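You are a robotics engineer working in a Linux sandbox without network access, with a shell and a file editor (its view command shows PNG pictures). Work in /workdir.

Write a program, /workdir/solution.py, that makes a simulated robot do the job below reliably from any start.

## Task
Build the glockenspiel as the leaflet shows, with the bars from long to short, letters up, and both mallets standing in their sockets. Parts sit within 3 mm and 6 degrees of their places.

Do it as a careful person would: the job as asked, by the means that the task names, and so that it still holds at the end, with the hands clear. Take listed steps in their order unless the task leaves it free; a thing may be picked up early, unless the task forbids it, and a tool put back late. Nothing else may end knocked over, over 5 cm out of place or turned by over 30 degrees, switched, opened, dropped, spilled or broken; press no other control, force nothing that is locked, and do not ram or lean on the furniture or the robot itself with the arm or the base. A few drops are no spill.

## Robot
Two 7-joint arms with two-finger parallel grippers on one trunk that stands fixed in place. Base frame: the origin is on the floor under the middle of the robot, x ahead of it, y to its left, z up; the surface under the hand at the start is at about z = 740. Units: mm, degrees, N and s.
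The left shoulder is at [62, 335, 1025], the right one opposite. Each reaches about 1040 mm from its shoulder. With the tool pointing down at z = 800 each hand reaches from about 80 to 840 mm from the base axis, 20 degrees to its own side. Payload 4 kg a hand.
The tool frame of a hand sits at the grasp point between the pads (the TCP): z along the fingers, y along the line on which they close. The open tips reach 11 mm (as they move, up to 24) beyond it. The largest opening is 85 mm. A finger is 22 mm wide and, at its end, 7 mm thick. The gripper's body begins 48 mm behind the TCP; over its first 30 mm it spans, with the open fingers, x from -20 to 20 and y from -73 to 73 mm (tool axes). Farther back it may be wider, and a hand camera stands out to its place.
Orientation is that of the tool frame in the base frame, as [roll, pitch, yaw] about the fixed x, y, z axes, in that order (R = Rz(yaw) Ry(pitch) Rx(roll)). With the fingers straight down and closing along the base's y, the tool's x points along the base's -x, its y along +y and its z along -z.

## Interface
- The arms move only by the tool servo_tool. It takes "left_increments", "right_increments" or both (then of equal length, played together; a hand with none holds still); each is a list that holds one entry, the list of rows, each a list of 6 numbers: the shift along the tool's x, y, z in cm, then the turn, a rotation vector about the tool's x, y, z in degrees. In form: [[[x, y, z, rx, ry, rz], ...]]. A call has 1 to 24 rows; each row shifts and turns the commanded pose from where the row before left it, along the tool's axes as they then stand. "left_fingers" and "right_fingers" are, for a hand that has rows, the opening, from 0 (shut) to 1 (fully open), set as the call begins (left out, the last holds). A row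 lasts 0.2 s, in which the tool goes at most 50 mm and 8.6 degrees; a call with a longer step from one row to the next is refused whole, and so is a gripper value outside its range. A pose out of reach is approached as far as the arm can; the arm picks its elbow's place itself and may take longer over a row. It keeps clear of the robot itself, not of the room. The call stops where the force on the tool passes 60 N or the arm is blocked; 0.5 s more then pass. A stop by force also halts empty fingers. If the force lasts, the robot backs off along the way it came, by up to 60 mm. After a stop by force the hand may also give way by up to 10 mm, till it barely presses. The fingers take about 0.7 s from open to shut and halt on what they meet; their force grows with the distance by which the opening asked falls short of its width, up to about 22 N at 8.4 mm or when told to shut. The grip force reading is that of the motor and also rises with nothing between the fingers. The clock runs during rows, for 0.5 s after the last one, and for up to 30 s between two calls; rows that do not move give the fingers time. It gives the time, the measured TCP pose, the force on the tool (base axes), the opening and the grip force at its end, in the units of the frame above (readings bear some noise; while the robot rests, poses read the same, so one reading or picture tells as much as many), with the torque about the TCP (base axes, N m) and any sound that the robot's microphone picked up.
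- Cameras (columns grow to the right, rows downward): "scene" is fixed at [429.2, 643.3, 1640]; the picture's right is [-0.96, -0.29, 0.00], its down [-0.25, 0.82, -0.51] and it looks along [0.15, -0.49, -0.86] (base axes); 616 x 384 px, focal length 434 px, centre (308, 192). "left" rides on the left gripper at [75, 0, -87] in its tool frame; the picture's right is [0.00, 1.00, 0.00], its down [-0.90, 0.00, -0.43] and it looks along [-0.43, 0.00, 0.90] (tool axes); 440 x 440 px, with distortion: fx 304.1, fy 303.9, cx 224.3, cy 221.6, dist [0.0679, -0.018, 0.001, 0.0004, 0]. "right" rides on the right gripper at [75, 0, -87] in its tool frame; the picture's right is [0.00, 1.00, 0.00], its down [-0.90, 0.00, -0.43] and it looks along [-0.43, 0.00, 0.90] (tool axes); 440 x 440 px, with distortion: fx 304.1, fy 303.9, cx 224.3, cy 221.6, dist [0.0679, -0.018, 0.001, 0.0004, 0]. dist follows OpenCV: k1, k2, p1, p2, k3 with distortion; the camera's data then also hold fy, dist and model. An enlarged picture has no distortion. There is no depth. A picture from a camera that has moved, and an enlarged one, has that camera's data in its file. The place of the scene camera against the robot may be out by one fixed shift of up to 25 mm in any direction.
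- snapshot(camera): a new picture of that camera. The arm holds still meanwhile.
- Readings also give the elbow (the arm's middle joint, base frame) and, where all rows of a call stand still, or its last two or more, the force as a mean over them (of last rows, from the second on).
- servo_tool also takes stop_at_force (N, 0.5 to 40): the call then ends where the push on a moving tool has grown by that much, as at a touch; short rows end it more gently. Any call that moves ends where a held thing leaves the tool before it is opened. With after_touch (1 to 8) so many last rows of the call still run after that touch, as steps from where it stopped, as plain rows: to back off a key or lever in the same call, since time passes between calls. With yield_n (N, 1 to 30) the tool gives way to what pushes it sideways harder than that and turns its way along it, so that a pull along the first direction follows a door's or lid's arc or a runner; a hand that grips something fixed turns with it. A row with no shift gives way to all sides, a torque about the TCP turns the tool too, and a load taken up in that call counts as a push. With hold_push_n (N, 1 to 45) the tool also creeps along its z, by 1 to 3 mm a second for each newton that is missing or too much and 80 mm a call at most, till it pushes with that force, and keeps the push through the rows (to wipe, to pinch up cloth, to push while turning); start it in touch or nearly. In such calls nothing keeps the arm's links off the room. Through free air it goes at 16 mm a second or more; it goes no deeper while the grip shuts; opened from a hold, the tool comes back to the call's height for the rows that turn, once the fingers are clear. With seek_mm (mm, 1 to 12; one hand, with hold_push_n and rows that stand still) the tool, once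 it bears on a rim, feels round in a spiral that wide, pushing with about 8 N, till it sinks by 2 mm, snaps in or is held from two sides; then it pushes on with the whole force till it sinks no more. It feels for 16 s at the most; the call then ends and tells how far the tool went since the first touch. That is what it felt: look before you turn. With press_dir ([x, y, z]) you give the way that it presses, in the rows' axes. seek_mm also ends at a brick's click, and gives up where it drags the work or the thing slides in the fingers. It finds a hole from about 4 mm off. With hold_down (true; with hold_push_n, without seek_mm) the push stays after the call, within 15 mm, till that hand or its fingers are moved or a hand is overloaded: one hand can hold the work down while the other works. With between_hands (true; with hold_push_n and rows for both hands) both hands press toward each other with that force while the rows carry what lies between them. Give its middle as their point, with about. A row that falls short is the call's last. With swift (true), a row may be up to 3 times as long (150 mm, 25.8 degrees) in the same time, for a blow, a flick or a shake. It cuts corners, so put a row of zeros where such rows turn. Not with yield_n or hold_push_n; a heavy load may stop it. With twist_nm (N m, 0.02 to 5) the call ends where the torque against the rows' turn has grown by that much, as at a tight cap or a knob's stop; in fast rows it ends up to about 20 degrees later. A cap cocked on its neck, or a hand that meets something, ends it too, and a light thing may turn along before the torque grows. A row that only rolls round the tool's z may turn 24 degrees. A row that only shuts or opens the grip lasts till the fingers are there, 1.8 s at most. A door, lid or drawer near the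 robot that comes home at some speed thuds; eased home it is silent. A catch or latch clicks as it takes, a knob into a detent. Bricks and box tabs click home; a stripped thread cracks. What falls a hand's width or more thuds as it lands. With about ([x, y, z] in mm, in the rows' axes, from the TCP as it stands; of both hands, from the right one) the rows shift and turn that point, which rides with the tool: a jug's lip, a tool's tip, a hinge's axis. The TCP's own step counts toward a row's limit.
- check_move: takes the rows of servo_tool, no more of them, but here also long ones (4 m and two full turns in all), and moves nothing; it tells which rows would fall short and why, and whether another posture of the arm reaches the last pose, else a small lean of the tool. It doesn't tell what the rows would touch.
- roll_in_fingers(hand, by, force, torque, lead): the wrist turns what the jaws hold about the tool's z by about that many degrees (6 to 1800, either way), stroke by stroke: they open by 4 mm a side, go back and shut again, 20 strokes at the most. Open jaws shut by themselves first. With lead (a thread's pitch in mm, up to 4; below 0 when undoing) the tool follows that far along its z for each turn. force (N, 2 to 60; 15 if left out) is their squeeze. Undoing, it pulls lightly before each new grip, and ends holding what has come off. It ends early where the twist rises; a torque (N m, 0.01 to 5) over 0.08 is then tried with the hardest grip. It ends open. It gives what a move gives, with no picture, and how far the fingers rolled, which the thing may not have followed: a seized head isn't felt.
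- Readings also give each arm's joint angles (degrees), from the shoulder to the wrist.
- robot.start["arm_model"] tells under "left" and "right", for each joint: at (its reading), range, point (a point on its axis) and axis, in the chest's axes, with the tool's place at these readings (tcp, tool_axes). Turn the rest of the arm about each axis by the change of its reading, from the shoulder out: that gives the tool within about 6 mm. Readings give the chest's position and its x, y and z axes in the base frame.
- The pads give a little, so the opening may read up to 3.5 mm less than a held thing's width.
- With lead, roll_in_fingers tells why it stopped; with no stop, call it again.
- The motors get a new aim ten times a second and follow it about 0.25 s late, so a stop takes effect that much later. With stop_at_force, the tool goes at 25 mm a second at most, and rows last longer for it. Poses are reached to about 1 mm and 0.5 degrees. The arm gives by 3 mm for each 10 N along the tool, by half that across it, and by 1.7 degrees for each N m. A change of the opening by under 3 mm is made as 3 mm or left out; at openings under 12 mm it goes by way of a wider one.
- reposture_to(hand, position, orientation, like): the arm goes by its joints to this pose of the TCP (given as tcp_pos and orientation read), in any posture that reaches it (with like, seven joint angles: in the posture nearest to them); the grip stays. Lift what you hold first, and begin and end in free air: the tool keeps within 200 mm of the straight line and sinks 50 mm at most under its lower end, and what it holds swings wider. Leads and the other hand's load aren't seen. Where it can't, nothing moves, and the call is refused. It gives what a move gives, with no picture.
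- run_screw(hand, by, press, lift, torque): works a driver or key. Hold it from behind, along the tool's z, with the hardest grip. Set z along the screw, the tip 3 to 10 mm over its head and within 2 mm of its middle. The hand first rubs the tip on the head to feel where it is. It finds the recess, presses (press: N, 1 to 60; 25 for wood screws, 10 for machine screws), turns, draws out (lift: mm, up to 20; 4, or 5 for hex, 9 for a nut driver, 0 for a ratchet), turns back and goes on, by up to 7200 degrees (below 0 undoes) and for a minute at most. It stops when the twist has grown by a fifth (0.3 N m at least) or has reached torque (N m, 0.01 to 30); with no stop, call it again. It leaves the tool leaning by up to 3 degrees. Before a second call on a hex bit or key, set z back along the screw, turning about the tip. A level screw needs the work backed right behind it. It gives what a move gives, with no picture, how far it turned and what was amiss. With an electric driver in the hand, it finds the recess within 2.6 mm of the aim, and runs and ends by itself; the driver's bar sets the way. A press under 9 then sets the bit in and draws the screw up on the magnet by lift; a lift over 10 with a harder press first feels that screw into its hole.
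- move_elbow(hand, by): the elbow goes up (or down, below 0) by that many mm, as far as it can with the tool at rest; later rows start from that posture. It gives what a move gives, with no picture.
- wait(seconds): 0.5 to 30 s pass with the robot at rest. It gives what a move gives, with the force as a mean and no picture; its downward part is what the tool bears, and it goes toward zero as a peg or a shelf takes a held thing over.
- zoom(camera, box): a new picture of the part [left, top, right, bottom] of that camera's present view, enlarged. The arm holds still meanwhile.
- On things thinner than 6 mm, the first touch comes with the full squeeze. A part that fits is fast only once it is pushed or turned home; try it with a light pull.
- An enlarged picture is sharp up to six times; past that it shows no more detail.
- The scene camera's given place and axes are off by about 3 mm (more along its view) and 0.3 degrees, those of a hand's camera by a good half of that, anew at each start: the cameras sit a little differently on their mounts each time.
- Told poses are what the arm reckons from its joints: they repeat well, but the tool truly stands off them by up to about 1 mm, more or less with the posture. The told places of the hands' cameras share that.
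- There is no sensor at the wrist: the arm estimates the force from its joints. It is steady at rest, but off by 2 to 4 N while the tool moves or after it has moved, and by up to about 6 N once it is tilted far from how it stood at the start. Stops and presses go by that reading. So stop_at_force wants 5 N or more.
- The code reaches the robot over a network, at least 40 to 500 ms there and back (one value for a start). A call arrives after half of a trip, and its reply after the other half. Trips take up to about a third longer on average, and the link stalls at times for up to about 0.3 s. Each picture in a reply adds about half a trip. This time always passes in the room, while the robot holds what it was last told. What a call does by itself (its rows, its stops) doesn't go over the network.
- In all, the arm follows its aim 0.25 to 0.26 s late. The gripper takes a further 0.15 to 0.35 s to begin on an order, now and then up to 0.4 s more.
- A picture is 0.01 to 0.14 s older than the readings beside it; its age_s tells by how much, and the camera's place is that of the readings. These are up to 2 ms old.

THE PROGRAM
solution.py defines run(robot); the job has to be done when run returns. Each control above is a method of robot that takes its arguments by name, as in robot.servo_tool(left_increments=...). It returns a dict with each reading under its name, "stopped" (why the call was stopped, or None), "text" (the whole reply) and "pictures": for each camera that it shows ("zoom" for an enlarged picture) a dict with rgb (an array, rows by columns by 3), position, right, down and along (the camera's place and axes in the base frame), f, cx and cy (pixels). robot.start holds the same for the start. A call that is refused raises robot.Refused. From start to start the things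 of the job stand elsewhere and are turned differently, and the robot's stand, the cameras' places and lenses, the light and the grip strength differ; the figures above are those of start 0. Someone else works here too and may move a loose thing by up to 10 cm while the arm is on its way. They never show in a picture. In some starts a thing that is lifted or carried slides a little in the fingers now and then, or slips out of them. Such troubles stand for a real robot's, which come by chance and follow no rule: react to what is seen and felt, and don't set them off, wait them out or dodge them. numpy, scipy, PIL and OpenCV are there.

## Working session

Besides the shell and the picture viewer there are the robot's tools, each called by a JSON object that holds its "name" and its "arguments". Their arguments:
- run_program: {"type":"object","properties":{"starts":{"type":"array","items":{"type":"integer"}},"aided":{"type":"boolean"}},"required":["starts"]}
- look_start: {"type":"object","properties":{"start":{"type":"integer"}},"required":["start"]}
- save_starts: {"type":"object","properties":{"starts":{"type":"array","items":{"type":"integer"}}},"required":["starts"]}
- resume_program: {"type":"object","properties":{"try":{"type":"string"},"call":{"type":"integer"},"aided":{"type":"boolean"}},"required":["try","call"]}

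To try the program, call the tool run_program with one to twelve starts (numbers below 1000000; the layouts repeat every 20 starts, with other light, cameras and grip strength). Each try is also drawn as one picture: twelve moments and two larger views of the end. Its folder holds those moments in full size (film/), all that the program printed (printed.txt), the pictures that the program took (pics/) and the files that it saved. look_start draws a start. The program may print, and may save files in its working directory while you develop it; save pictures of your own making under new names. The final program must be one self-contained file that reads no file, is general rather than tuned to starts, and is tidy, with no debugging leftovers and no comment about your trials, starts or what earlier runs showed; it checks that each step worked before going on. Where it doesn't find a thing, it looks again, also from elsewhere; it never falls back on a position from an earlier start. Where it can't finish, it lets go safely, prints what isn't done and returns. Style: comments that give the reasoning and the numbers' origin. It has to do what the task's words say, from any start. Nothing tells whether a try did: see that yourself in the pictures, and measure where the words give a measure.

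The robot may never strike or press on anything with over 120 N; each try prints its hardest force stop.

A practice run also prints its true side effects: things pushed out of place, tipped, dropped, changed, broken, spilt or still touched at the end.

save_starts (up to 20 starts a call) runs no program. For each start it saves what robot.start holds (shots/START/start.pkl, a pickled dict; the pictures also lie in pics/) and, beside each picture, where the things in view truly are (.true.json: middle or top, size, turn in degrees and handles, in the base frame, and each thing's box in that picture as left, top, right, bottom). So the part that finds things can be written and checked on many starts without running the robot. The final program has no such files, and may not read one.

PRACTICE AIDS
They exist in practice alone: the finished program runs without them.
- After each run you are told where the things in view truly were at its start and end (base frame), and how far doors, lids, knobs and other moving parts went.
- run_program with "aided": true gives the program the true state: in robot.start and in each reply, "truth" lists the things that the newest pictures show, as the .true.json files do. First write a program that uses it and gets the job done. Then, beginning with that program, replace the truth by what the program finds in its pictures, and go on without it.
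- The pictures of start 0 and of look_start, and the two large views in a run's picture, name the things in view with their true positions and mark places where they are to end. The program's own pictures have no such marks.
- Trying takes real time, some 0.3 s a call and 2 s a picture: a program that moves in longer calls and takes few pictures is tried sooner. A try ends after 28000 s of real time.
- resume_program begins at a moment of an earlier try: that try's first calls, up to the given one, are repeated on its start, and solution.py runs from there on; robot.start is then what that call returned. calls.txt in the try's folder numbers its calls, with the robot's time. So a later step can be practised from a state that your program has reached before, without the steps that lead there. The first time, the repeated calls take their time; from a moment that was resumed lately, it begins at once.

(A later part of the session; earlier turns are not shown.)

View /workdir/tmp/m0.png

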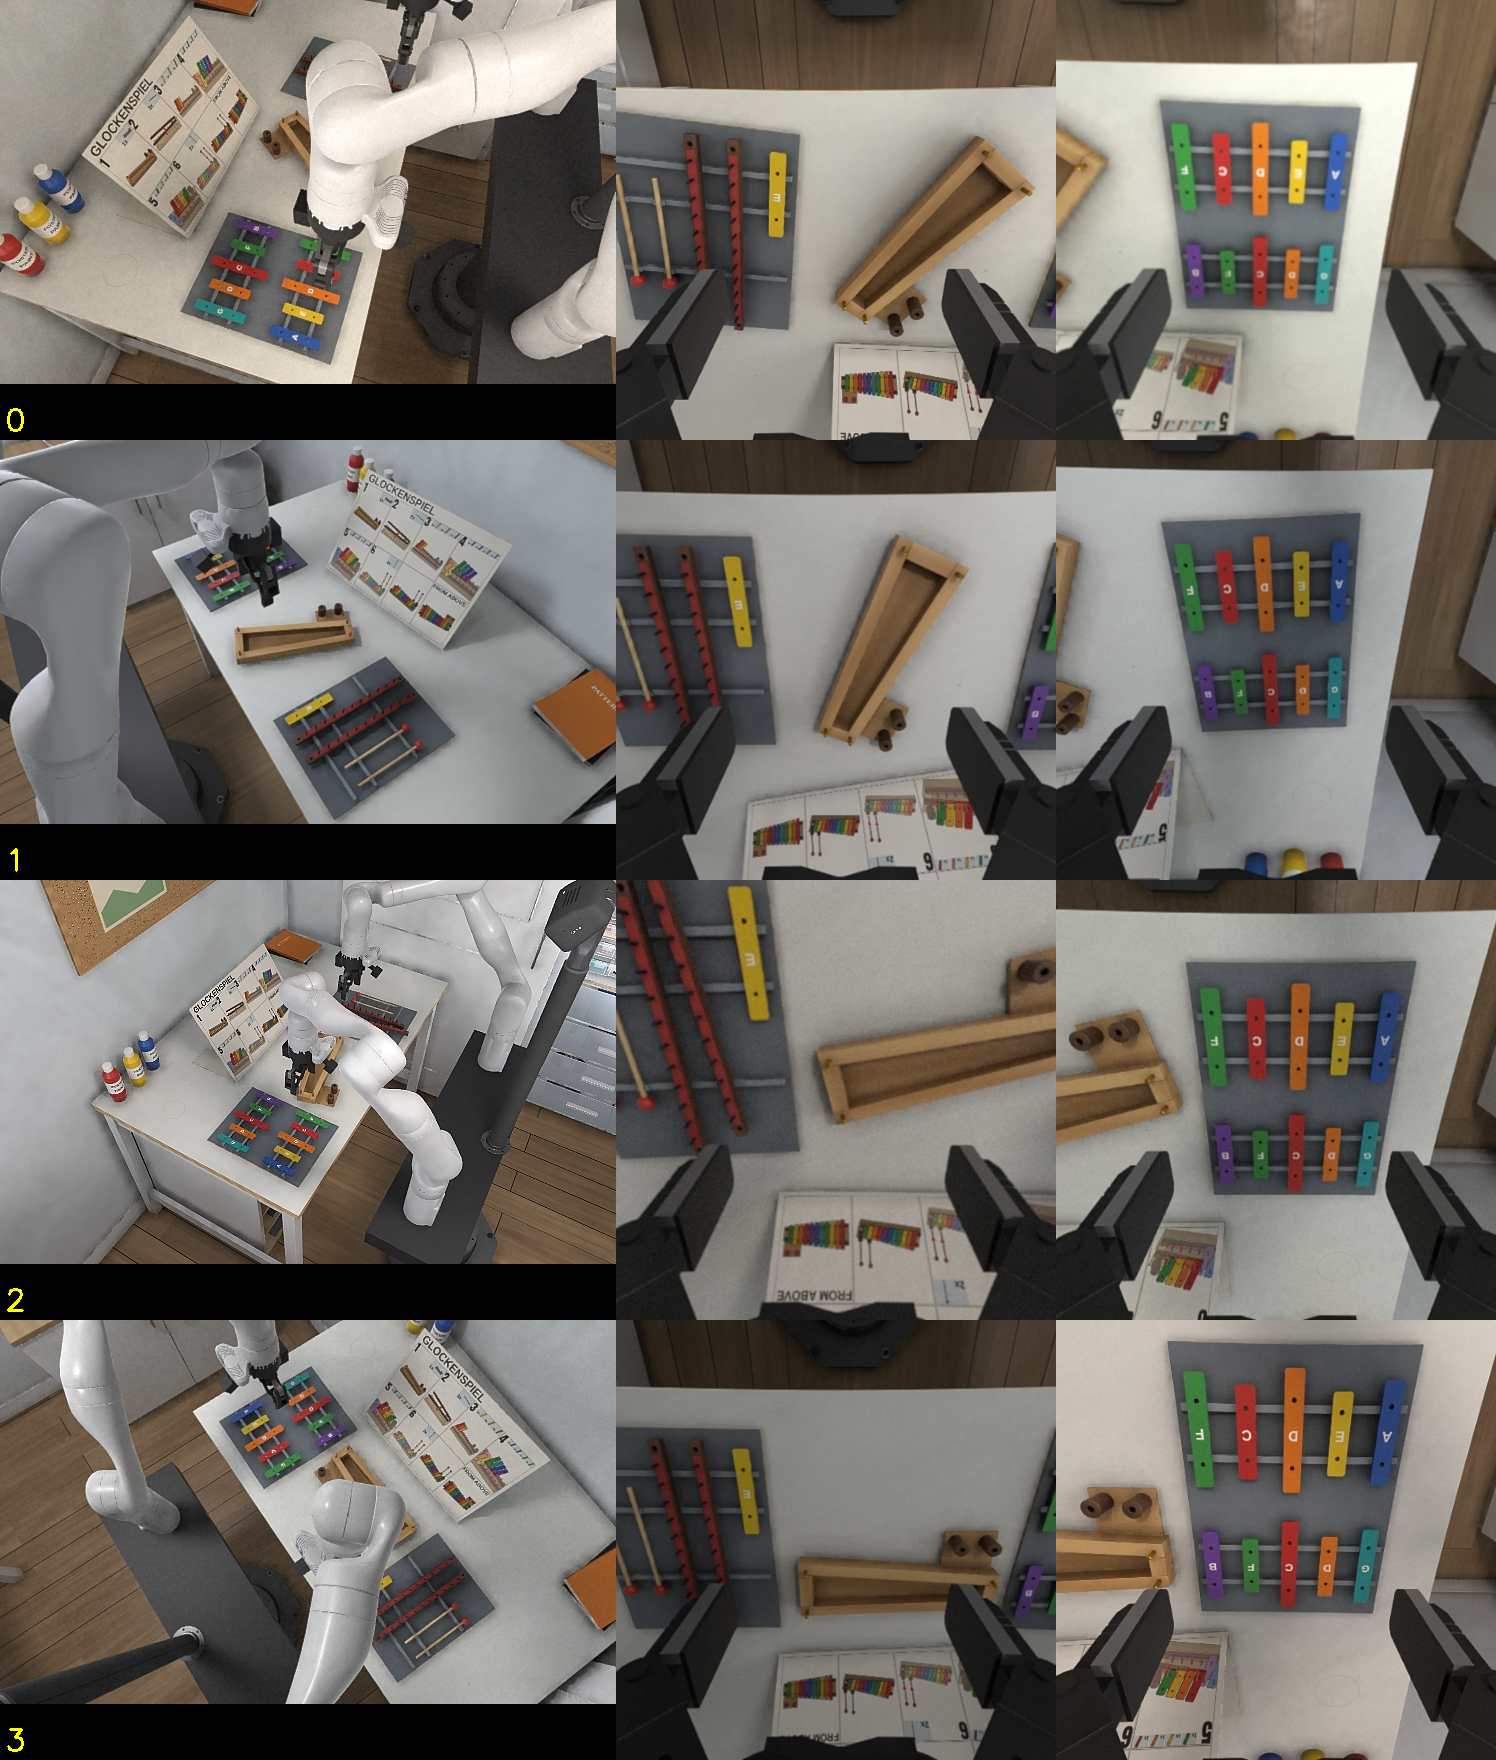

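```bash
cd /workdir; cat > tmp/mont2.py <<'E'
import pickle, numpy as np, cv2, json
rows=[]
for g in range(4):
    row=[]
    for i in range(4+g*4,8+g*4):
        s=pickle.load(open(f'shots/{i}/start.pkl','rb'))
        r=cv2.resize(s['pictures']['scene']['rgb'],None,fx=.65,fy=.65,interpolation=cv2.INTER_AREA)
        cv2.putText(r,str(i),(5,30),0,1,(255,255,0),2)
        row.append(r)
    rows.append(np.hstack(row))
cv2.imwrite('tmp/ms.png',np.vstack(rows)[:,:,::-1])
E
python3 tmp/mont2.py; grep -E "rail|mallet|long red|long yell|^[0-9]" tmp/lay.txt | awk '/^[0-9]/{printf "\n%s: ",$1;next}{gsub(/\.0/,"");match($0,/\[[^]]*\]/);c=substr($0,RSTART,RLENGTH);n=split($0,a,"] ");split(a[3],b," ");printf "%s%s%s ",substr($1,1,1),c,b[1]}'
```

```text
0: p[600, -219, 768]-7 p[594, -269, 768]-7 l[686, 371, 756]-92 l[525, -157, 756]-97 w[586, -321, 757]-97 w[580, -366, 757]-97 
1: p[555, -318, 768]0 p[555, -368, 768]0 l[642, 269, 756]-88 l[473, -265, 756]-90 w[552, -420, 757]-90 w[552, -465, 757]-90 
2: p[513, -277, 768]8 p[544, -319, 768]2 l[637, 315, 756]-90 l[458, -219, 756]-88 w[544, -371, 757]-88 w[545, -416, 757]-88 
3: p[505, -218, 768]0 p[505, -268, 768]0 l[587, 362, 756]-91 l[423, -165, 756]-90 w[502, -321, 757]-90 w[502, -366, 757]-90 
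4: p[647, -274, 768]5 p[606, -359, 768]-7 l[670, 265, 756]-92 l[537, -247, 756]-97 w[598, -411, 757]-97 w[592, -455, 757]-97 
5: p[501, -211, 768]-2 p[499, -261, 768]-2 l[588, 372, 756]-91 l[422, -155, 756]-92 w[494, -313, 757]-93 w[492, -358, 757]-93 
6: p[507, -204, 768]-3 p[504, -254, 768]-3 l[574, 370, 756]-89 l[428, -147, 756]-93 w[498, -306, 757]-93 w[495, -351, 757]-93 
7: p[468, -329, 768]-7 p[498, -373, 768]-8 l[598, 271, 756]-90 l[430, -260, 756]-98 w[488, -424, 757]-98 w[482, -469, 757]-98 
8: p[535, -162, 768]-1 p[534, -212, 768]-1 l[587, 419, 756]-90 l[454, -107, 756]-91 w[529, -264, 757]-91 w[528, -309, 757]-91 
9: p[401, -317, 768]3 p[403, -367, 768]3 l[500, 263, 756]-89 l[316, -268, 756]-87 w[403, -420, 757]-87 w[405, -465, 757]-87 
10: p[428, -324, 768]1 p[429, -374, 768]1 l[545, 261, 756]-88 l[344, -273, 756]-89 w[427, -426, 757]-89 w[428, -471, 757]-89 
11: p[484, -219, 768]176 p[436, -273, 768]0 l[537, 368, 756]-93 l[355, -169, 756]-90 w[433, -325, 757]-90 w[433, -370, 757]-90 
12: p[516, -313, 768]3 p[519, -363, 768]3 l[570, 260, 756]-93 l[431, -265, 756]-87 w[519, -415, 757]-87 w[522, -460, 757]-87 
13: p[383, -325, 768]0 p[383, -375, 768]0 l[476, 269, 756]-87 l[301, -272, 756]-90 w[381, -427, 757]-90 w[381, -472, 757]-90 
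14: p[629, -211, 747]3 p[629, -360, 768]4 l[687, 265, 756]-90 l[540, -263, 756]-86 w[630, -412, 757]-86 w[633, -457, 757]-86 
15: p[550, -256, 768]10 p[559, -306, 768]10 l[648, 314, 756]-91 l[460, -219, 756]-80 w[566, -358, 757]-80 w[574, -402, 757]-80 
16: p[512, -301, 768]-6 p[507, -351, 768]-6 l[587, 265, 756]-90 l[436, -240, 756]-96 w[499, -403, 757]-96 w[494, -447, 757]-96 
17: p[434, -193, 768]-170 p[461, -255, 768]6 l[527, 362, 756]-93 l[368, -161, 756]-84 w[464, -307, 757]-84 w[468, -352, 757]-84 
18: p[434, -270, 768]-4 p[458, -355, 768]-3 l[529, 272, 756]-88 l[382, -247, 756]-93 w[452, -407, 757]-94 w[449, -452, 757]-94 
19: p[594, -324, 768]5 p[533, -391, 768]-2 l[650, 218, 756]-89 l[455, -285, 756]-92 w[528, -443, 757]-92 w[526, -488, 757]-92 
```

View /workdir/tmp/ms.png

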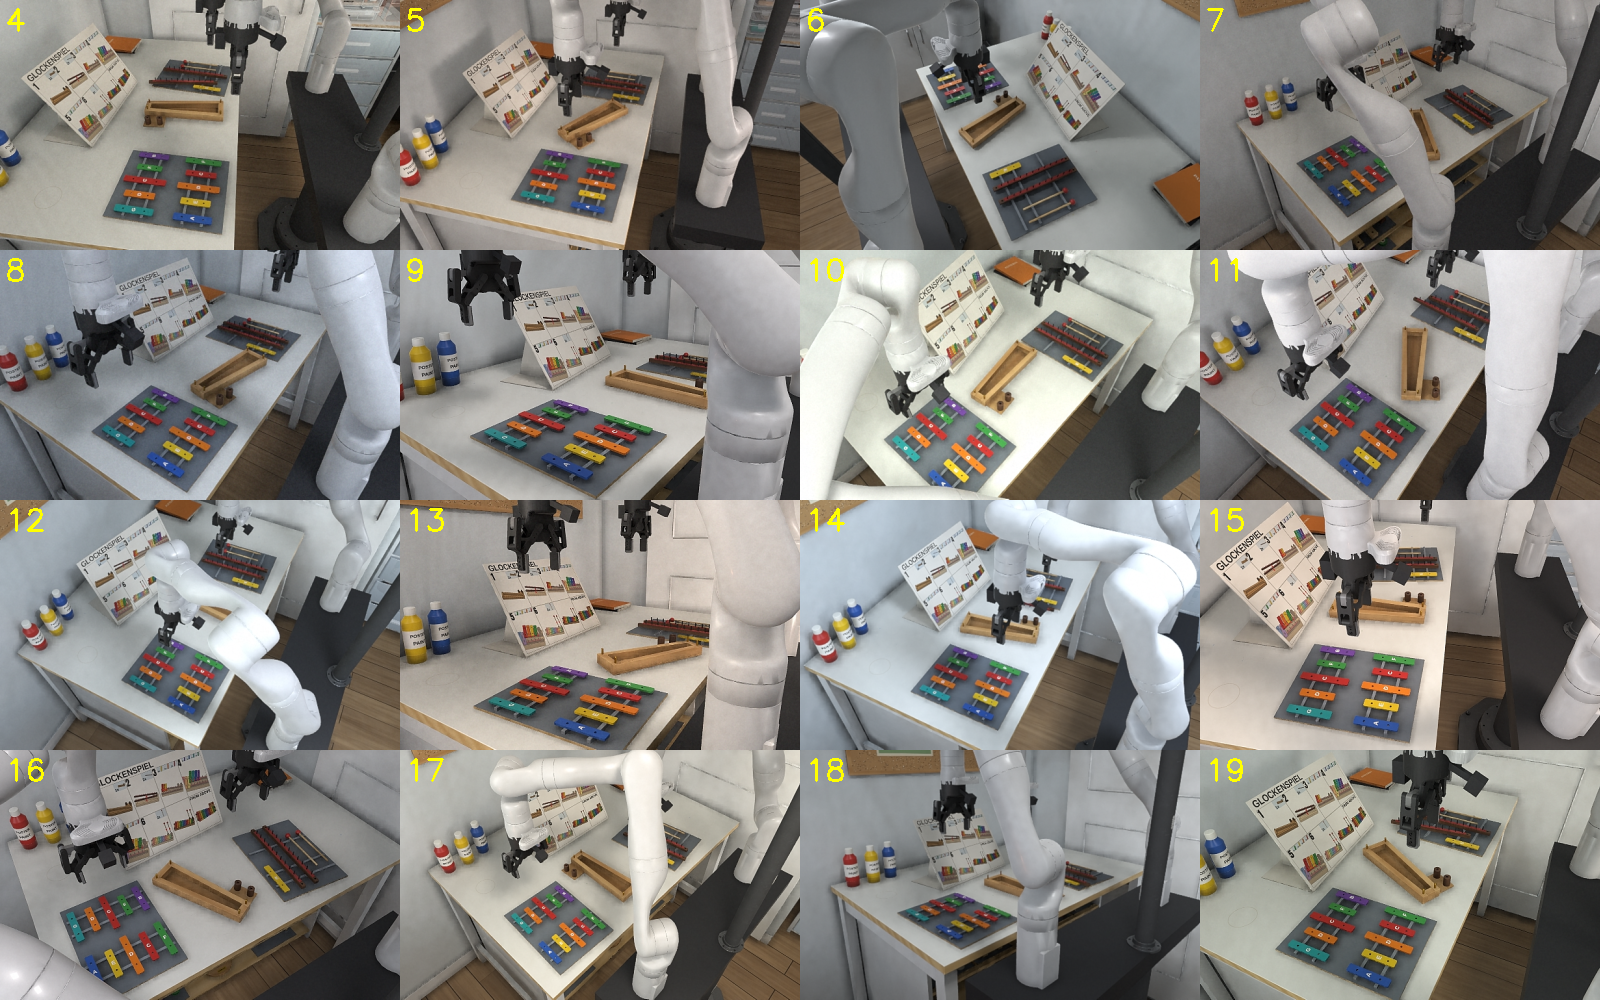

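```bash
cd /workdir; grep -A4 "^14 " tmp/lay.txt; cat > tmp/lib.py <<'E'
import numpy as np, cv2, pickle
from scipy.spatial.transform import Rotation as Rot
def Rof(o): return Rot.from_euler('xyz',o,degrees=True).as_matrix()
def down(yaw):
    # tool x points to 'yaw' degrees
    c,s=np.cos(np.radians(yaw)),np.sin(np.radians(yaw))
    return np.array([[c,s,0],[s,-c,0],[0,0,-1.]])
class Bot:
    def __init__(s,robot):
        s.r=robot; s.last=robot.start; s.n=0
    def pose(s,h): return np.array(s.last[h+'_tcp_pos'],float),Rof(s.last[h+'_orientation'])
    def rows(s,p0,R0,p1,R1,step=45,ang=8):
        rv=Rot.from_matrix(R0.T@R1).as_rotvec()
        n=int(max(1,np.ceil(np.linalg.norm(p1-p0)/step),np.ceil(np.degrees(np.linalg.norm(rv))/ang)))
        out=[];R=R0
        for i in range(n):
            out.append([*(R.T@(p1-p0)/n/10),*np.degrees(rv/n)])
            R=R@Rot.from_rotvec(rv/n).as_matrix()
        return [[float(x) for x in r] for r in out]
    def go(s,h,p,R=None,f=None,step=45,**kw):
        p0,R0=s.pose(h)
        if R is None: R=R0
        rows=s.rows(p0,R0,np.array(p,float),R,step)
        while rows:
            a={h+'_increments':[rows[:24]]}
            if f is not None: a[h+'_fingers']=f
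            s.last=s.r.servo_tool(**a,**kw); rows=rows[24:]
            if s.last['stopped']: print('stopped',s.last['stopped']); break
        print(h,'go',np.round(p,1),'->',s.last[h+'_tcp_pos'],s.last[h+'_orientation'],s.last[h+'_contact_force'],s.last[h+'_width'],s.last[h+'_joint angles'],s.last['t'],list(s.last.get('pictures',{})))
        return s.last
    def save(s,name,r):
        pickle.dump(r,open(name+'.pkl','wb'))
    def zoom(s,h,box,name):
        r=s.r.zoom(camera=h,box=box); s.save(name,r); z=r['pictures']['zoom']
        print(name,{k:(v.shape if k=='rgb' else v) for k,v in z.items()})
        cv2.imwrite(name+'.png',z['rgb'][:,:,::-1]); return z
    def snap(s,h,name):
        r=s.r.snapshot(camera=h); s.save(name,r); z=r['pictures'][h]
        cv2.imwrite(name+'.png',z['rgb'][:,:,::-1]); return z
E
cat tmp/lib.py > solution.py; cat >> solution.py <<'E'
def run(robot):
    b=Bot(robot)
    print(robot.start.get('truth'))
    R=Rot.from_euler('y',-25,degrees=True).as_matrix()@down(180)
    r=b.go('right',[620,50,1020],R)
    print(r['text'])
    b.snap('right','leaf')
    b.zoom('right',[60,60,380,380],'leafz')
    for i,(x,y) in enumerate([(60,100),(200,100),(60,220),(200,220)]):
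        b.zoom('right',[x,y,x+170,y+170],'leafz%d'%i)
    b.go('right',[611,57,900],down(140))
    b.snap('right','fr')
    b.zoom('right',[100,20,340,260],'frz')
    b.go('right',[600,-260,900],down(180))
    b.snap('right','ra')
    b.zoom('right',[100,20,340,260],'raz')
E
```

```text
14 [454.4, 298.0, 1087.9] [507.0, -195.7, 988.0] [ 194.4  902.4 1683.2] (384, 616, 3) 527.5 304.1 304.1
    glockenspiel frame [633.0, -32.0, 763.0] [306.0, 143.0, 47.0] -169.0 0 [740.0, 787.0]
    pin rail [629.0, -211.0, 747.0] [306.0, 14.0, 29.0] 3.0 90 [740.0, 754.0]
    pin rail [629.0, -360.0, 768.0] [306.0, 14.0, 29.0] 4.0 0 [754.0, 783.0]
    long red chime bar [687.0, 265.0, 756.0] [20.0, 130.0, 4.0] -90.0 0 [754.0, 758.0]
```

{"name": "run_program", "arguments": {"starts": [0], "aided": true}}

```text
start 0: the program ran to its end; ended at 11 s after 13 calls; force stops 0; side effects: none; picture: runs/003_start0/film.png
truly, at the start (base frame, mm): glockenspiel frame middle [611.0, 57.0, 763.0], turned -40.0 degrees; pin rail middle [600.0, -219.0, 768.0], turned -7.0 degrees; pin rail middle [594.0, -269.0, 768.0], turned -7.0 degrees; long red chime bar middle [686.0, 371.0, 756.0], turned -92.0 degrees; long orange chime bar middle [522.0, 376.0, 756.0], turned -92.0 degrees; long yellow chime bar middle [525.0, -157.0, 756.0], turned -97.0 degrees; long green chime bar middle [519.0, 277.0, 756.0], turned -92.0 degrees; teal chime bar middle [689.0, 471.0, 756.0], turned -92.0 degrees; blue chime bar middle [525.0, 476.0, 756.0], turned -92.0 degrees; purple chime bar middle [683.0, 271.0, 756.0], turned -92.0 degrees; short red chime bar middle [520.0, 326.0, 756.0], turned -92.0 degrees; short orange chime bar middle [687.0, 421.0, 756.0], turned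 -92.0 degrees; short yellow chime bar middle [523.0, 426.0, 756.0], turned -92.0 degrees; short green chime bar middle [684.0, 321.0, 756.0], turned -92.0 degrees; wooden mallet middle [586.0, -321.0, 757.0], turned -97.0 degrees; wooden mallet middle [580.0, -366.0, 757.0], turned -97.0 degrees
truly, at the end (base frame, mm): glockenspiel frame middle [611.0, 57.0, 763.0], turned -40.0 degrees; pin rail middle [600.0, -219.0, 768.0], turned -7.0 degrees; pin rail middle [594.0, -269.0, 768.0], turned -7.0 degrees; long red chime bar middle [686.0, 371.0, 756.0], turned -92.0 degrees; long orange chime bar middle [522.0, 376.0, 756.0], turned -92.0 degrees; long yellow chime bar middle [525.0, -157.0, 756.0], turned -97.0 degrees; long green chime bar middle [519.0, 277.0, 756.0], turned -92.0 degrees; teal chime bar middle [689.0, 471.0, 756.0], turned -92.0 degrees; blue chime bar middle [525.0, 476.0, 756.0], turned -92.0 degrees; purple chime bar middle [683.0, 271.0, 756.0], turned -92.0 degrees; short red chime bar middle [520.0, 326.0, 756.0], turned -92.0 degrees; short orange chime bar middle [687.0, 421.0, 756.0], turned -92.0 degrees; short yellow chime bar middle [523.0, 426.0, 756.0], turned -92.0 degrees; short green chime bar middle [684.0, 321.0, 756.0], turned -92.0 degrees; wooden mallet middle [586.0, -321.0, 757.0], turned -97.0 degrees; wooden mallet middle [580.0, -366.0, 757.0], turned -97.0 degrees
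 -179.9]
right_contact_force: [1.3, 1.0, 0.6]
right_wrist_torque: [-0.14, 0.29, 0.0]
right_width: 85.2
right_grip_force: 0.0
right_joint angles: [36.7, 39.4, -10.1, 60.2, 26.1, 64.3, 128.5]
right_elbow: [277.1, -175.1, 1350.2]
right joints allow a turn about the tool's z of: [340.0, -50.0]
chest position: [-0.1, 0.0, 1024.8]
chest axes: [[1.0, 0.0001, 0.0], [-0.0001, 1.0, 0.0], [0.0, 0.0, 1.0]]
leafz {'position': array([ 514.8,   51.5, 1068.3]), 'right': array([ 0.0013,  1.    , -0.0023]), 'down': array([0.6368, 0.001 , 0.771 ]), 'along': array([ 0.771 , -0.0025, -0.6368]), 'f': 424.9, 'cx': 225.8, 'cy': 222.3, 'age_s': 0.024, 'rgb': (440, 440, 3)}
leafz0 {'position': array([ 514.8,   51.5, 1068.4]), 'right': array([ 0.0014,  1.    , -0.0021]), 'down': array([0.6368, 0.0008, 0.771 ]), 'along': array([ 0.771 , -0.0024, -0.6368]), 'f': 792.5, 'cx': 422.8, 'cy': 314.0, 'age_s': 0.039, 'rgb': (440, 440, 3)}
leafz1 {'position': array([ 514.8,   51.5, 1068.4]), 'right': array([ 0.0014,  1.    , -0.0021]), 'down': array([0.6368, 0.0008, 0.771 ]), 'along': array([ 0.771 , -0.0024, -0.6368]), 'f': 792.5, 'cx': 64.5, 'cy': 314.0, 'age_s': 0.021, 'rgb': (440, 440, 3)}
leafz2 {'position': array([ 514.8,   51.5, 1068.4]), 'right': array([ 0.0014,  1.    , -0.0022]), 'down': array([0.6368, 0.0009, 0.771 ]), 'along': array([ 0.771 , -0.0024, -0.6368]), 'f': 800.0, 'cx': 424.9, 'cy': 4.8, 'age_s': 0.026, 'rgb': (440, 440, 3)}
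leafz3 {'position': array([ 514.8,   51.5, 1068.4]), 'right': array([ 0.0014,  1.    , -0.0022]), 'down': array([0.6368, 0.0008, 0.771 ]), 'along': array([ 0.771 , -0.0024, -0.6368]), 'f': 797.3, 'cx': 63.5, 'cy': 5.6, 'age_s': 0.017, 'rgb': (440, 440, 3)}
right go [611  57 900] -> [612.0, 57.3, 900.9] [-180.0, 0.0, 140.1] [1.5, 0.2, 0.3] 85.2 [32.3, 59.7, -9.6, 36.0, 8.3, 84.8, 102.1] 6.6 []
frz {'position': array([553.8, 106.7, 988.6]), 'right': array([ 0.641 ,  0.7676, -0.0018]), 'down': array([ 0.6933, -0.5779,  0.4306]), 'along': array([ 0.3294, -0.2773, -0.9026]), 'f': 563.7, 'cx': 227.7, 'cy': 367.0, 'age_s': 0.041, 'rgb': (440, 440, 3)}
right go [ 600 -260  900] -> [598.8, -259.5, 898.6] [179.6, 0.4, -179.9] [0.2, 0.8, -0.3] 85.2 [-4.5, 40.6, -20.8, 78.5, 14.7, 63.2, 161.9] 9.9 []
raz {'position': array([ 523.3, -258.9,  985.8]), 'right': array([0.0031, 1.    , 0.002 ]), 'down': array([ 0.9005, -0.0036,  0.4348]), 'along': array([ 4.348e-01,  5.000e-04, -9.005e-01]), 'f': 563.7, 'cx': 227.7, 'cy': 367.0, 'age_s': 0.037, 'rgb': (440, 440, 3)}
```

```bash
cd /workdir; ls runs/003_start0 runs/003_start0/*/; head -c 2500 runs/003_start0/printed.txt | tail -c 100; grep -n "go \[" runs/003_start0/printed.txt; cat runs/003_start0/calls.txt; cd runs/003_start0; python3 -c "
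import cv2,numpy as np,glob,os
d=os.path.dirname(glob.glob('**/leaf.png',recursive=True)[0]) or '.'
I=lambda n:cv2.imread(d+'/'+n+'.png')
a=np.vstack([np.hstack([I('leafz0'),I('leafz1')]),np.hstack([I('leafz2'),I('leafz3')])])[::-1,::-1]
b=np.vstack([I('leaf'),I('leafz')])[::-1,::-1]
cv2.imwrite('/workdir/tmp/a.png',np.hstack([a,b]))
cv2.imwrite('/workdir/tmp/b.png',np.vstack([np.hstack([I('fr'),I('frz')]),np.hstack([I('ra'),I('raz')])]))
"
```

```text
runs/003_start0:
calls.txt
film
film.png
fr.pkl
fr.png
frz.pkl
frz.png
leaf.pkl
leaf.png
leafz.pkl
leafz.png
leafz0.pkl
leafz0.png
leafz1.pkl
leafz1.png
leafz2.pkl
leafz2.png
leafz3.pkl
leafz3.png
pics
printed.txt
ra.pkl
ra.png
raz.pkl
raz.png
solution.py

runs/003_start0/film/:
00_0s.png
01_0s.png
02_0s.png
03_7s.png
04_7s.png
05_7s.png
06_7s.png
07_7s.png
08_7s.png
09_11s.png
10_11s.png
11_11s.png

runs/003_start0/pics/:
000_left.json
000_left.png
000_right.json
000_right.png
000_scene.json
000_scene.png
002_right.json
002_right.png
003_zoom.json
003_zoom.png
004_zoom.json
004_zoom.png
005_zoom.json
005_zoom.png
006_zoom.json
006_zoom.png
007_zoom.json
007_zoom.png
010_right.json
010_right.png
011_zoom.json
011_zoom.png
013_right.json
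013_right.png
014_zoom.json
014_zoom.png
20.1] [-179.8, 24.9, -179.9] [1.3, 1.0, 0.6] 85.2 [36.7, 39.4, -10.1, 60.2, 26.1, 64.3, 128.5] 1.8 [2:right go [ 620   50 1020] -> [619.7, 50.4, 1020.1] [-179.8, 24.9, -179.9] [1.3, 1.0, 0.6] 85.2 [36.7, 39.4, -10.1, 60.2, 26.1, 64.3, 128.5] 1.8 []
28:right go [611  57 900] -> [612.0, 57.3, 900.9] [-180.0, 0.0, 140.1] [1.5, 0.2, 0.3] 85.2 [32.3, 59.7, -9.6, 36.0, 8.3, 84.8, 102.1] 6.6 []
30:right go [ 600 -260  900] -> [598.8, -259.5, 898.6] [179.6, 0.4, -179.9] [0.2, 0.8, -0.3] 85.2 [-4.5, 40.6, -20.8, 78.5, 14.7, 63.2, 161.9] 9.9 []
1 1.8 s servo_tool
2 2.1 s snapshot
3 2.6 s zoom
4 3.0 s zoom
5 3.5 s zoom
6 3.9 s zoom
7 4.4 s zoom
8 6.6 s servo_tool
9 6.9 s snapshot
10 7.3 s zoom
11 9.9 s servo_tool
12 10.2 s snapshot
13 10.6 s zoom
```

View /workdir/tmp/a.png

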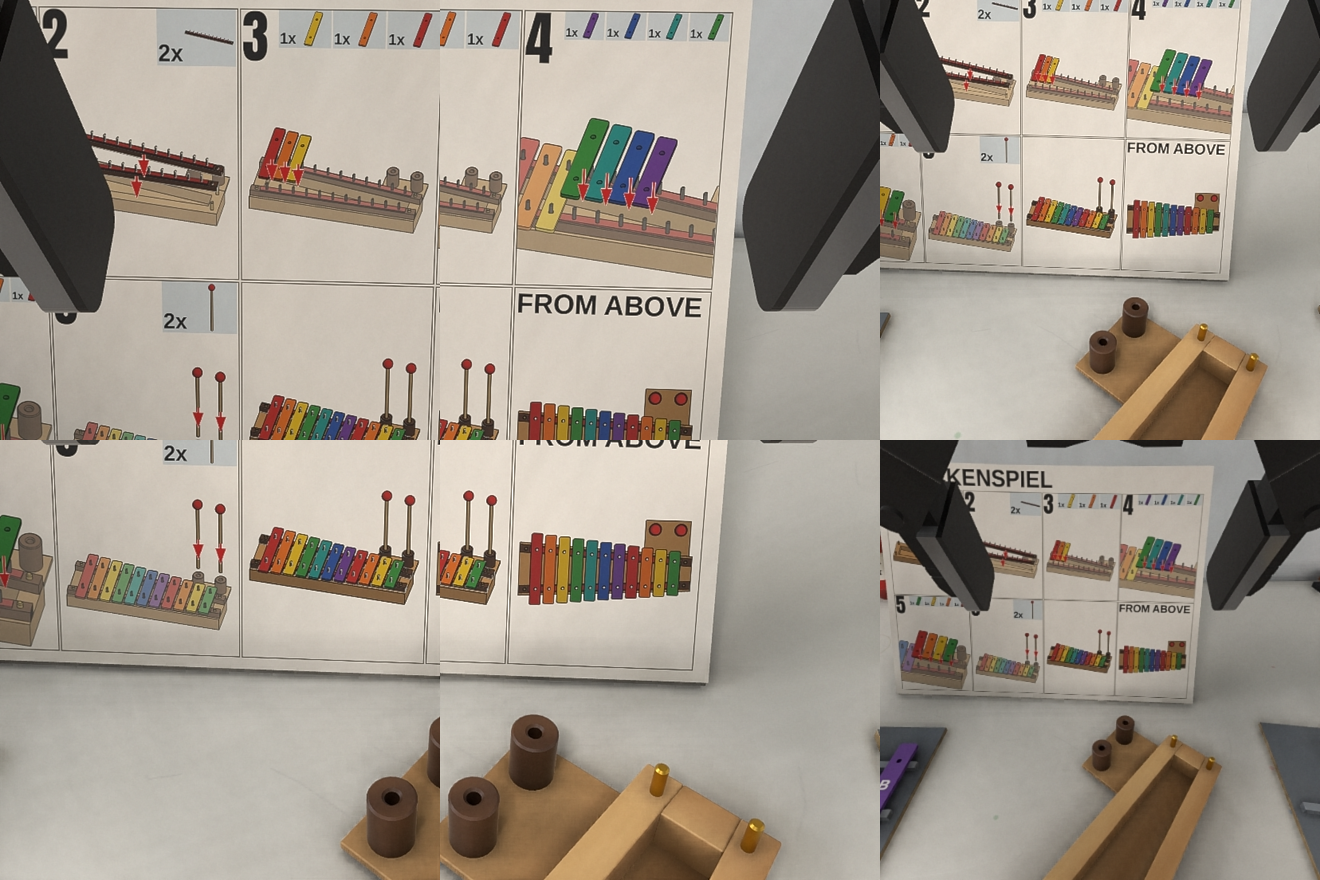

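View /workdir/tmp/b.png

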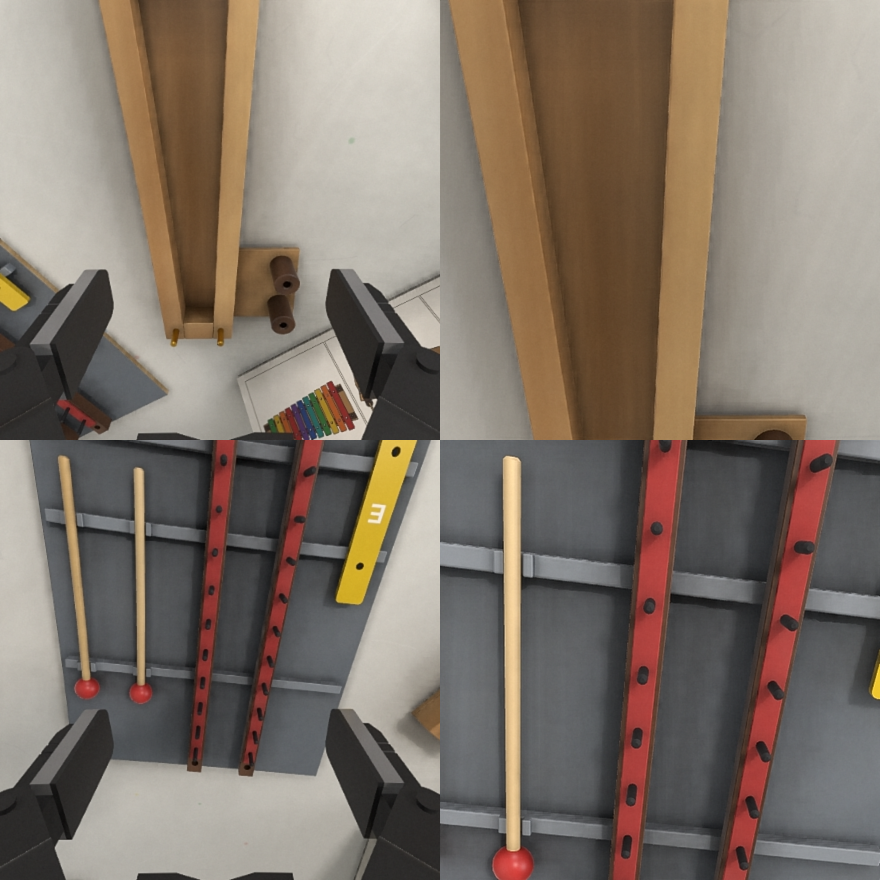

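```bash
cd /workdir; cat >> tmp/lib.py <<'E'
    def cam(s,h):
        p,R=s.pose(h); return p+R@[75,0,-87],R@np.array([[0,1,0],[-.9028,0,-.4302],[-.4302,0,.9028]]).T
    def zat(s,h,pt,mm,name):
        c,C=s.cam(h); q=C.T@(np.array(pt,float)-c)
        u,v=224.3+304*q[0]/q[2],221.6+304*q[1]/q[2]; r=max(37,304*mm/2/q[2])
        u=np.clip(u,r,440-r); v=np.clip(v,r,440-r)
        r=s.r.zoom(camera=h,box=[int(u-r),int(v-r),int(u-r)+int(2*r),int(v-r)+int(2*r)]); s.save(name,r)
        cv2.imwrite(name+'.png',r['pictures']['zoom']['rgb'][:,:,::-1])
    def view(s,h,pt,yaw,dist,tilt=0):
        R=down(yaw)@Rot.from_euler('y',tilt,degrees=True).as_matrix()
        c=np.array(pt,float)-R@np.array([-.4302,0,.9028])*dist
        return s.go(h,c-R@[75,0,-87],R)
E
cat tmp/lib.py > solution.py; cat >> solution.py <<'E'
def run(robot):
    b=Bot(robot)
    # start 12: frame at 501,-58 yaw -2 ; rails 516,-313
    b.go('left',[450,400,1020])
    h='right'
    for k,(yaw,tilt) in enumerate([(180,0),(90,0),(90,30),(0,0),(0,-25),(-90,0),(-90,30)]):
        for nm,pt in [('W',[356,-73,780]),('N',[630,-60,780])]:
            b.view(h,pt,yaw,230,tilt)
            b.zat(h,pt,150 if nm=='N' else 110,'%s%d'%(nm,k))
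        if k in(0,1,3,4,5):
            b.view(h,[516,-370,765],yaw,260,tilt)
            for j,x in enumerate([415,516,617]):
                b.zat(h,[x,-340+(x-516)*.05,770],125,'R%d_%d'%(k,j))
            b.zat(h,[600,-435,757],80,'MH%d'%k)
            b.zat(h,[440,-442,757],80,'MT%d'%k)
            b.zat(h,[431,-265,757],140,'B%d'%k)
E
sed -i "s/,s.last\['t'\],list(s.last.get('pictures',{})))/)/" solution.py tmp/lib.py
```

```text
(no output)
```

{"name": "run_program", "arguments": {"starts": [12]}}

```text
start 12: the program ran to its end; ended at 66 s after 64 calls; force stops 0; side effects: none; picture: runs/004_start12/film.png
truly, at the start (base frame, mm): glockenspiel frame middle [501.0, -58.0, 763.0], turned -2.0 degrees; pin rail middle [516.0, -313.0, 768.0], turned 3.0 degrees; pin rail middle [519.0, -363.0, 768.0], turned 3.0 degrees; long red chime bar middle [570.0, 260.0, 756.0], turned -93.0 degrees; long orange chime bar middle [406.0, 268.0, 756.0], turned -93.0 degrees; long yellow chime bar middle [431.0, -265.0, 756.0], turned -87.0 degrees; long green chime bar middle [401.0, 169.0, 756.0], turned -93.0 degrees; teal chime bar middle [575.0, 360.0, 756.0], turned -93.0 degrees; blue chime bar middle [411.0, 368.0, 756.0], turned -93.0 degrees; purple chime bar middle [565.0, 160.0, 756.0], turned -93.0 degrees; short red chime bar middle [404.0, 219.0, 756.0], turned -93.0 degrees; short orange chime bar middle [573.0, 310.0, 756.0], turned -93.0 degrees; short yellow chime bar middle [409.0, 318.0, 756.0], turned -93.0 degrees; short green chime bar middle [568.0, 210.0, 756.0], turned -93.0 degrees; wooden mallet middle [519.0, -415.0, 757.0], turned -87.0 degrees; wooden mallet middle [522.0, -460.0, 757.0], turned -87.0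 degrees
truly, at the end (base frame, mm): glockenspiel frame middle [501.0, -58.0, 763.0], turned -2.0 degrees; pin rail middle [516.0, -313.0, 768.0], turned 3.0 degrees; pin rail middle [519.0, -363.0, 768.0], turned 3.0 degrees; long red chime bar middle [570.0, 260.0, 756.0], turned -93.0 degrees; long orange chime bar middle [406.0, 268.0, 756.0], turned -93.0 degrees; long yellow chime bar middle [431.0, -265.0, 756.0], turned -87.0 degrees; long green chime bar middle [401.0, 169.0, 756.0], turned -93.0 degrees; teal chime bar middle [575.0, 360.0, 756.0], turned -93.0 degrees; blue chime bar middle [411.0, 368.0, 756.0], turned -93.0 degrees; purple chime bar middle [565.0, 160.0, 756.0], turned -93.0 degrees; short red chime bar middle [404.0, 219.0, 756.0], turned -93.0 degrees; short orange chime bar middle [573.0, 310.0, 756.0], turned -93.0 degrees; short yellow chime bar middle [409.0, 318.0, 756.0], turned -93.0 degrees; short green chime bar middle [568.0, 210.0, 756.0], turned -93.0 degrees; wooden mallet middle [519.0, -415.0, 757.0], turned -87.0 degrees; wooden mallet middle [522.0, -460.0, 757.0], turned -87.0 degrees
.0] [-1.0, -0.2, 0.4] 85.1 [9.2, 54.4, -42.6, 59.0, 34.0, 78.0, 134.5]
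right go [ 479.1 -370.   912.7] -> [480.1, -371.3, 911.9] [179.9, 0.3, 180.0] [0.2, 1.1, -1.0] 85.1 [-39.8, 33.3, -51.1, 102.0, 29.9, 58.9, 157.5]
right go [356.  -49.1 900.6] -> [354.9, -47.9, 900.2] [-179.9, 0.2, 90.2] [-1.2, -0.6, -0.6] 85.1 [23.4, 26.5, -28.2, 105.5, 15.6, 52.0, 31.3]
right go [630.  -36.1 900.6] -> [630.7, -36.5, 901.2] [-179.9, 0.0, 89.8] [-0.2, -0.3, -1.5] 85.1 [18.7, 54.9, -23.2, 49.1, 19.1, 79.0, 53.4]
right go [ 516.  -333.1  912.7] -> [516.0, -334.6, 911.0] [179.8, -0.1, 89.8] [0.2, 0.8, -0.7] 85.1 [-18.6, 30.5, -26.7, 95.9, 15.7, 57.1, 76.4]
right go [ 356.  -112.6  896.5] -> [354.7, -112.8, 896.8] [179.7, -29.9, 90.3] [1.1, 2.8, 0.0] 85.1 [-28.3, 27.1, -52.9, 127.5, -15.8, 25.5, 84.6]
right go [630.  -99.6 896.5] -> [630.6, -98.5, 895.2] [-179.5, -30.0, 90.0] [0.2, 1.5, -0.5] 85.1 [-9.9, 51.6, -35.9, 72.0, -2.4, 55.9, 78.6]
right go [379.9 -73.  900.6] -> [380.6, -73.3, 900.3] [179.8, -0.3, -0.3] [1.4, -0.2, 0.1] 85.1 [41.5, 23.5, 3.6, 106.2, -1.4, 50.3, -37.6]
right go [653.9 -60.  900.6] -> [652.8, -59.2, 900.0] [-179.8, 0.2, -0.1] [-0.4, 0.7, -0.6] 85.1 [25.8, 54.6, 4.2, 46.2, -3.8, 79.4, -22.7]
right go [ 552.9 -370.   912.7] -> [553.9, -370.7, 911.7] [-179.6, -0.1, 0.0] [0.7, 2.0, -1.4] 85.1 [-2.8, 32.1, 3.7, 88.4, -2.8, 59.4, 7.4]
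right go [428.7 -73.  879.2] -> [427.1, -72.4, 877.5] [179.3, 25.1, 0.1] [0.7, 0.0, 1.6] 85.1 [26.4, 44.8, -2.1, 77.1, -9.5, 80.9, -24.6]
right go [702.7 -60.  879.2] -> [600.0, -66.4, 878.8] [179.9, 24.7, -0.1] [0.9, 0.9, -0.3] 85.1 [20.4, 75.5, -13.5, 9.8, 2.7, 117.6, -25.8]
right go [ 611.8 -370.   883.3] -> [612.1, -370.3, 881.7] [-179.4, 25.1, 0.2] [0.9, 1.8, -0.1] 85.1 [-6.5, 63.5, -10.0, 36.6, 8.7, 105.5, 0.5]
right go [356.  -96.9 900.6] -> [355.3, -98.0, 899.6] [-179.8, -0.5, -90.1] [0.1, -0.6, -1.1] 85.1 [60.1, 21.0, 28.4, 113.1, -12.4, 49.0, -115.2]
right go [630.  -83.9 900.6] -> [630.0, -82.2, 899.1] [179.7, -0.1, -89.8] [-0.9, 0.2, -1.5] 85.1 [33.9, 50.9, 25.2, 57.2, -19.9, 76.0, -102.0]
right go [ 516.  -406.9  912.7] -> [515.3, -407.5, 911.7] [179.9, 0.4, -89.8] [0.3, 1.6, -0.5] 85.1 [8.1, 29.8, 27.2, 95.8, -15.9, 58.4, -65.3]
right go [356.  -33.4 896.5] -> [357.5, -32.2, 894.4] [-179.6, -30.4, -90.3] [-0.2, -1.4, 0.0] 85.1 [75.0, 44.8, 32.6, 82.8, -1.6, 80.2, -135.7]
right go [630.  -20.4 896.5] -> [615.8, -22.9, 896.0] [179.9, -29.6, -90.0] [0.1, 0.0, 0.3] 85.1 [40.0, 77.9, 30.8, 1.7, -5.0, 117.9, -120.4]
```

```bash
cd /workdir; cat > tmp/mt.py <<'E'
import cv2,numpy as np,sys
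# mt.py out cols size files...
out,cols,size=sys.argv[1],int(sys.argv[2]),int(sys.argv[3])
ims=[]
for f in sys.argv[4:]:
    i=cv2.imread(f); s=size/max(i.shape[:2]); i=cv2.resize(i,None,fx=s,fy=s,interpolation=cv2.INTER_AREA if s<1 else cv2.INTER_CUBIC)
    cv2.putText(i,f.split('/')[-1][:-4],(3,14),0,.5,(0,255,255),1); ims.append(i)
H=max(i.shape[0] for i in ims)
ims=[cv2.copyMakeBorder(i,0,H-i.shape[0],0,size-i.shape[1],0) for i in ims]
while len(ims)%cols: ims.append(np.zeros_like(ims[0]))
cv2.imwrite(out,np.vstack([np.hstack(ims[k:k+cols]) for k in range(0,len(ims),cols)]))
E
d=runs/004_start12; python3 tmp/mt.py tmp/a.png 3 440 $d/W1.png $d/N1.png $d/N6.png $d/R1_0.png $d/R1_1.png $d/R1_2.png $d/MH4.png $d/MT1.png $d/B1.png
```

```text
(no output)
```

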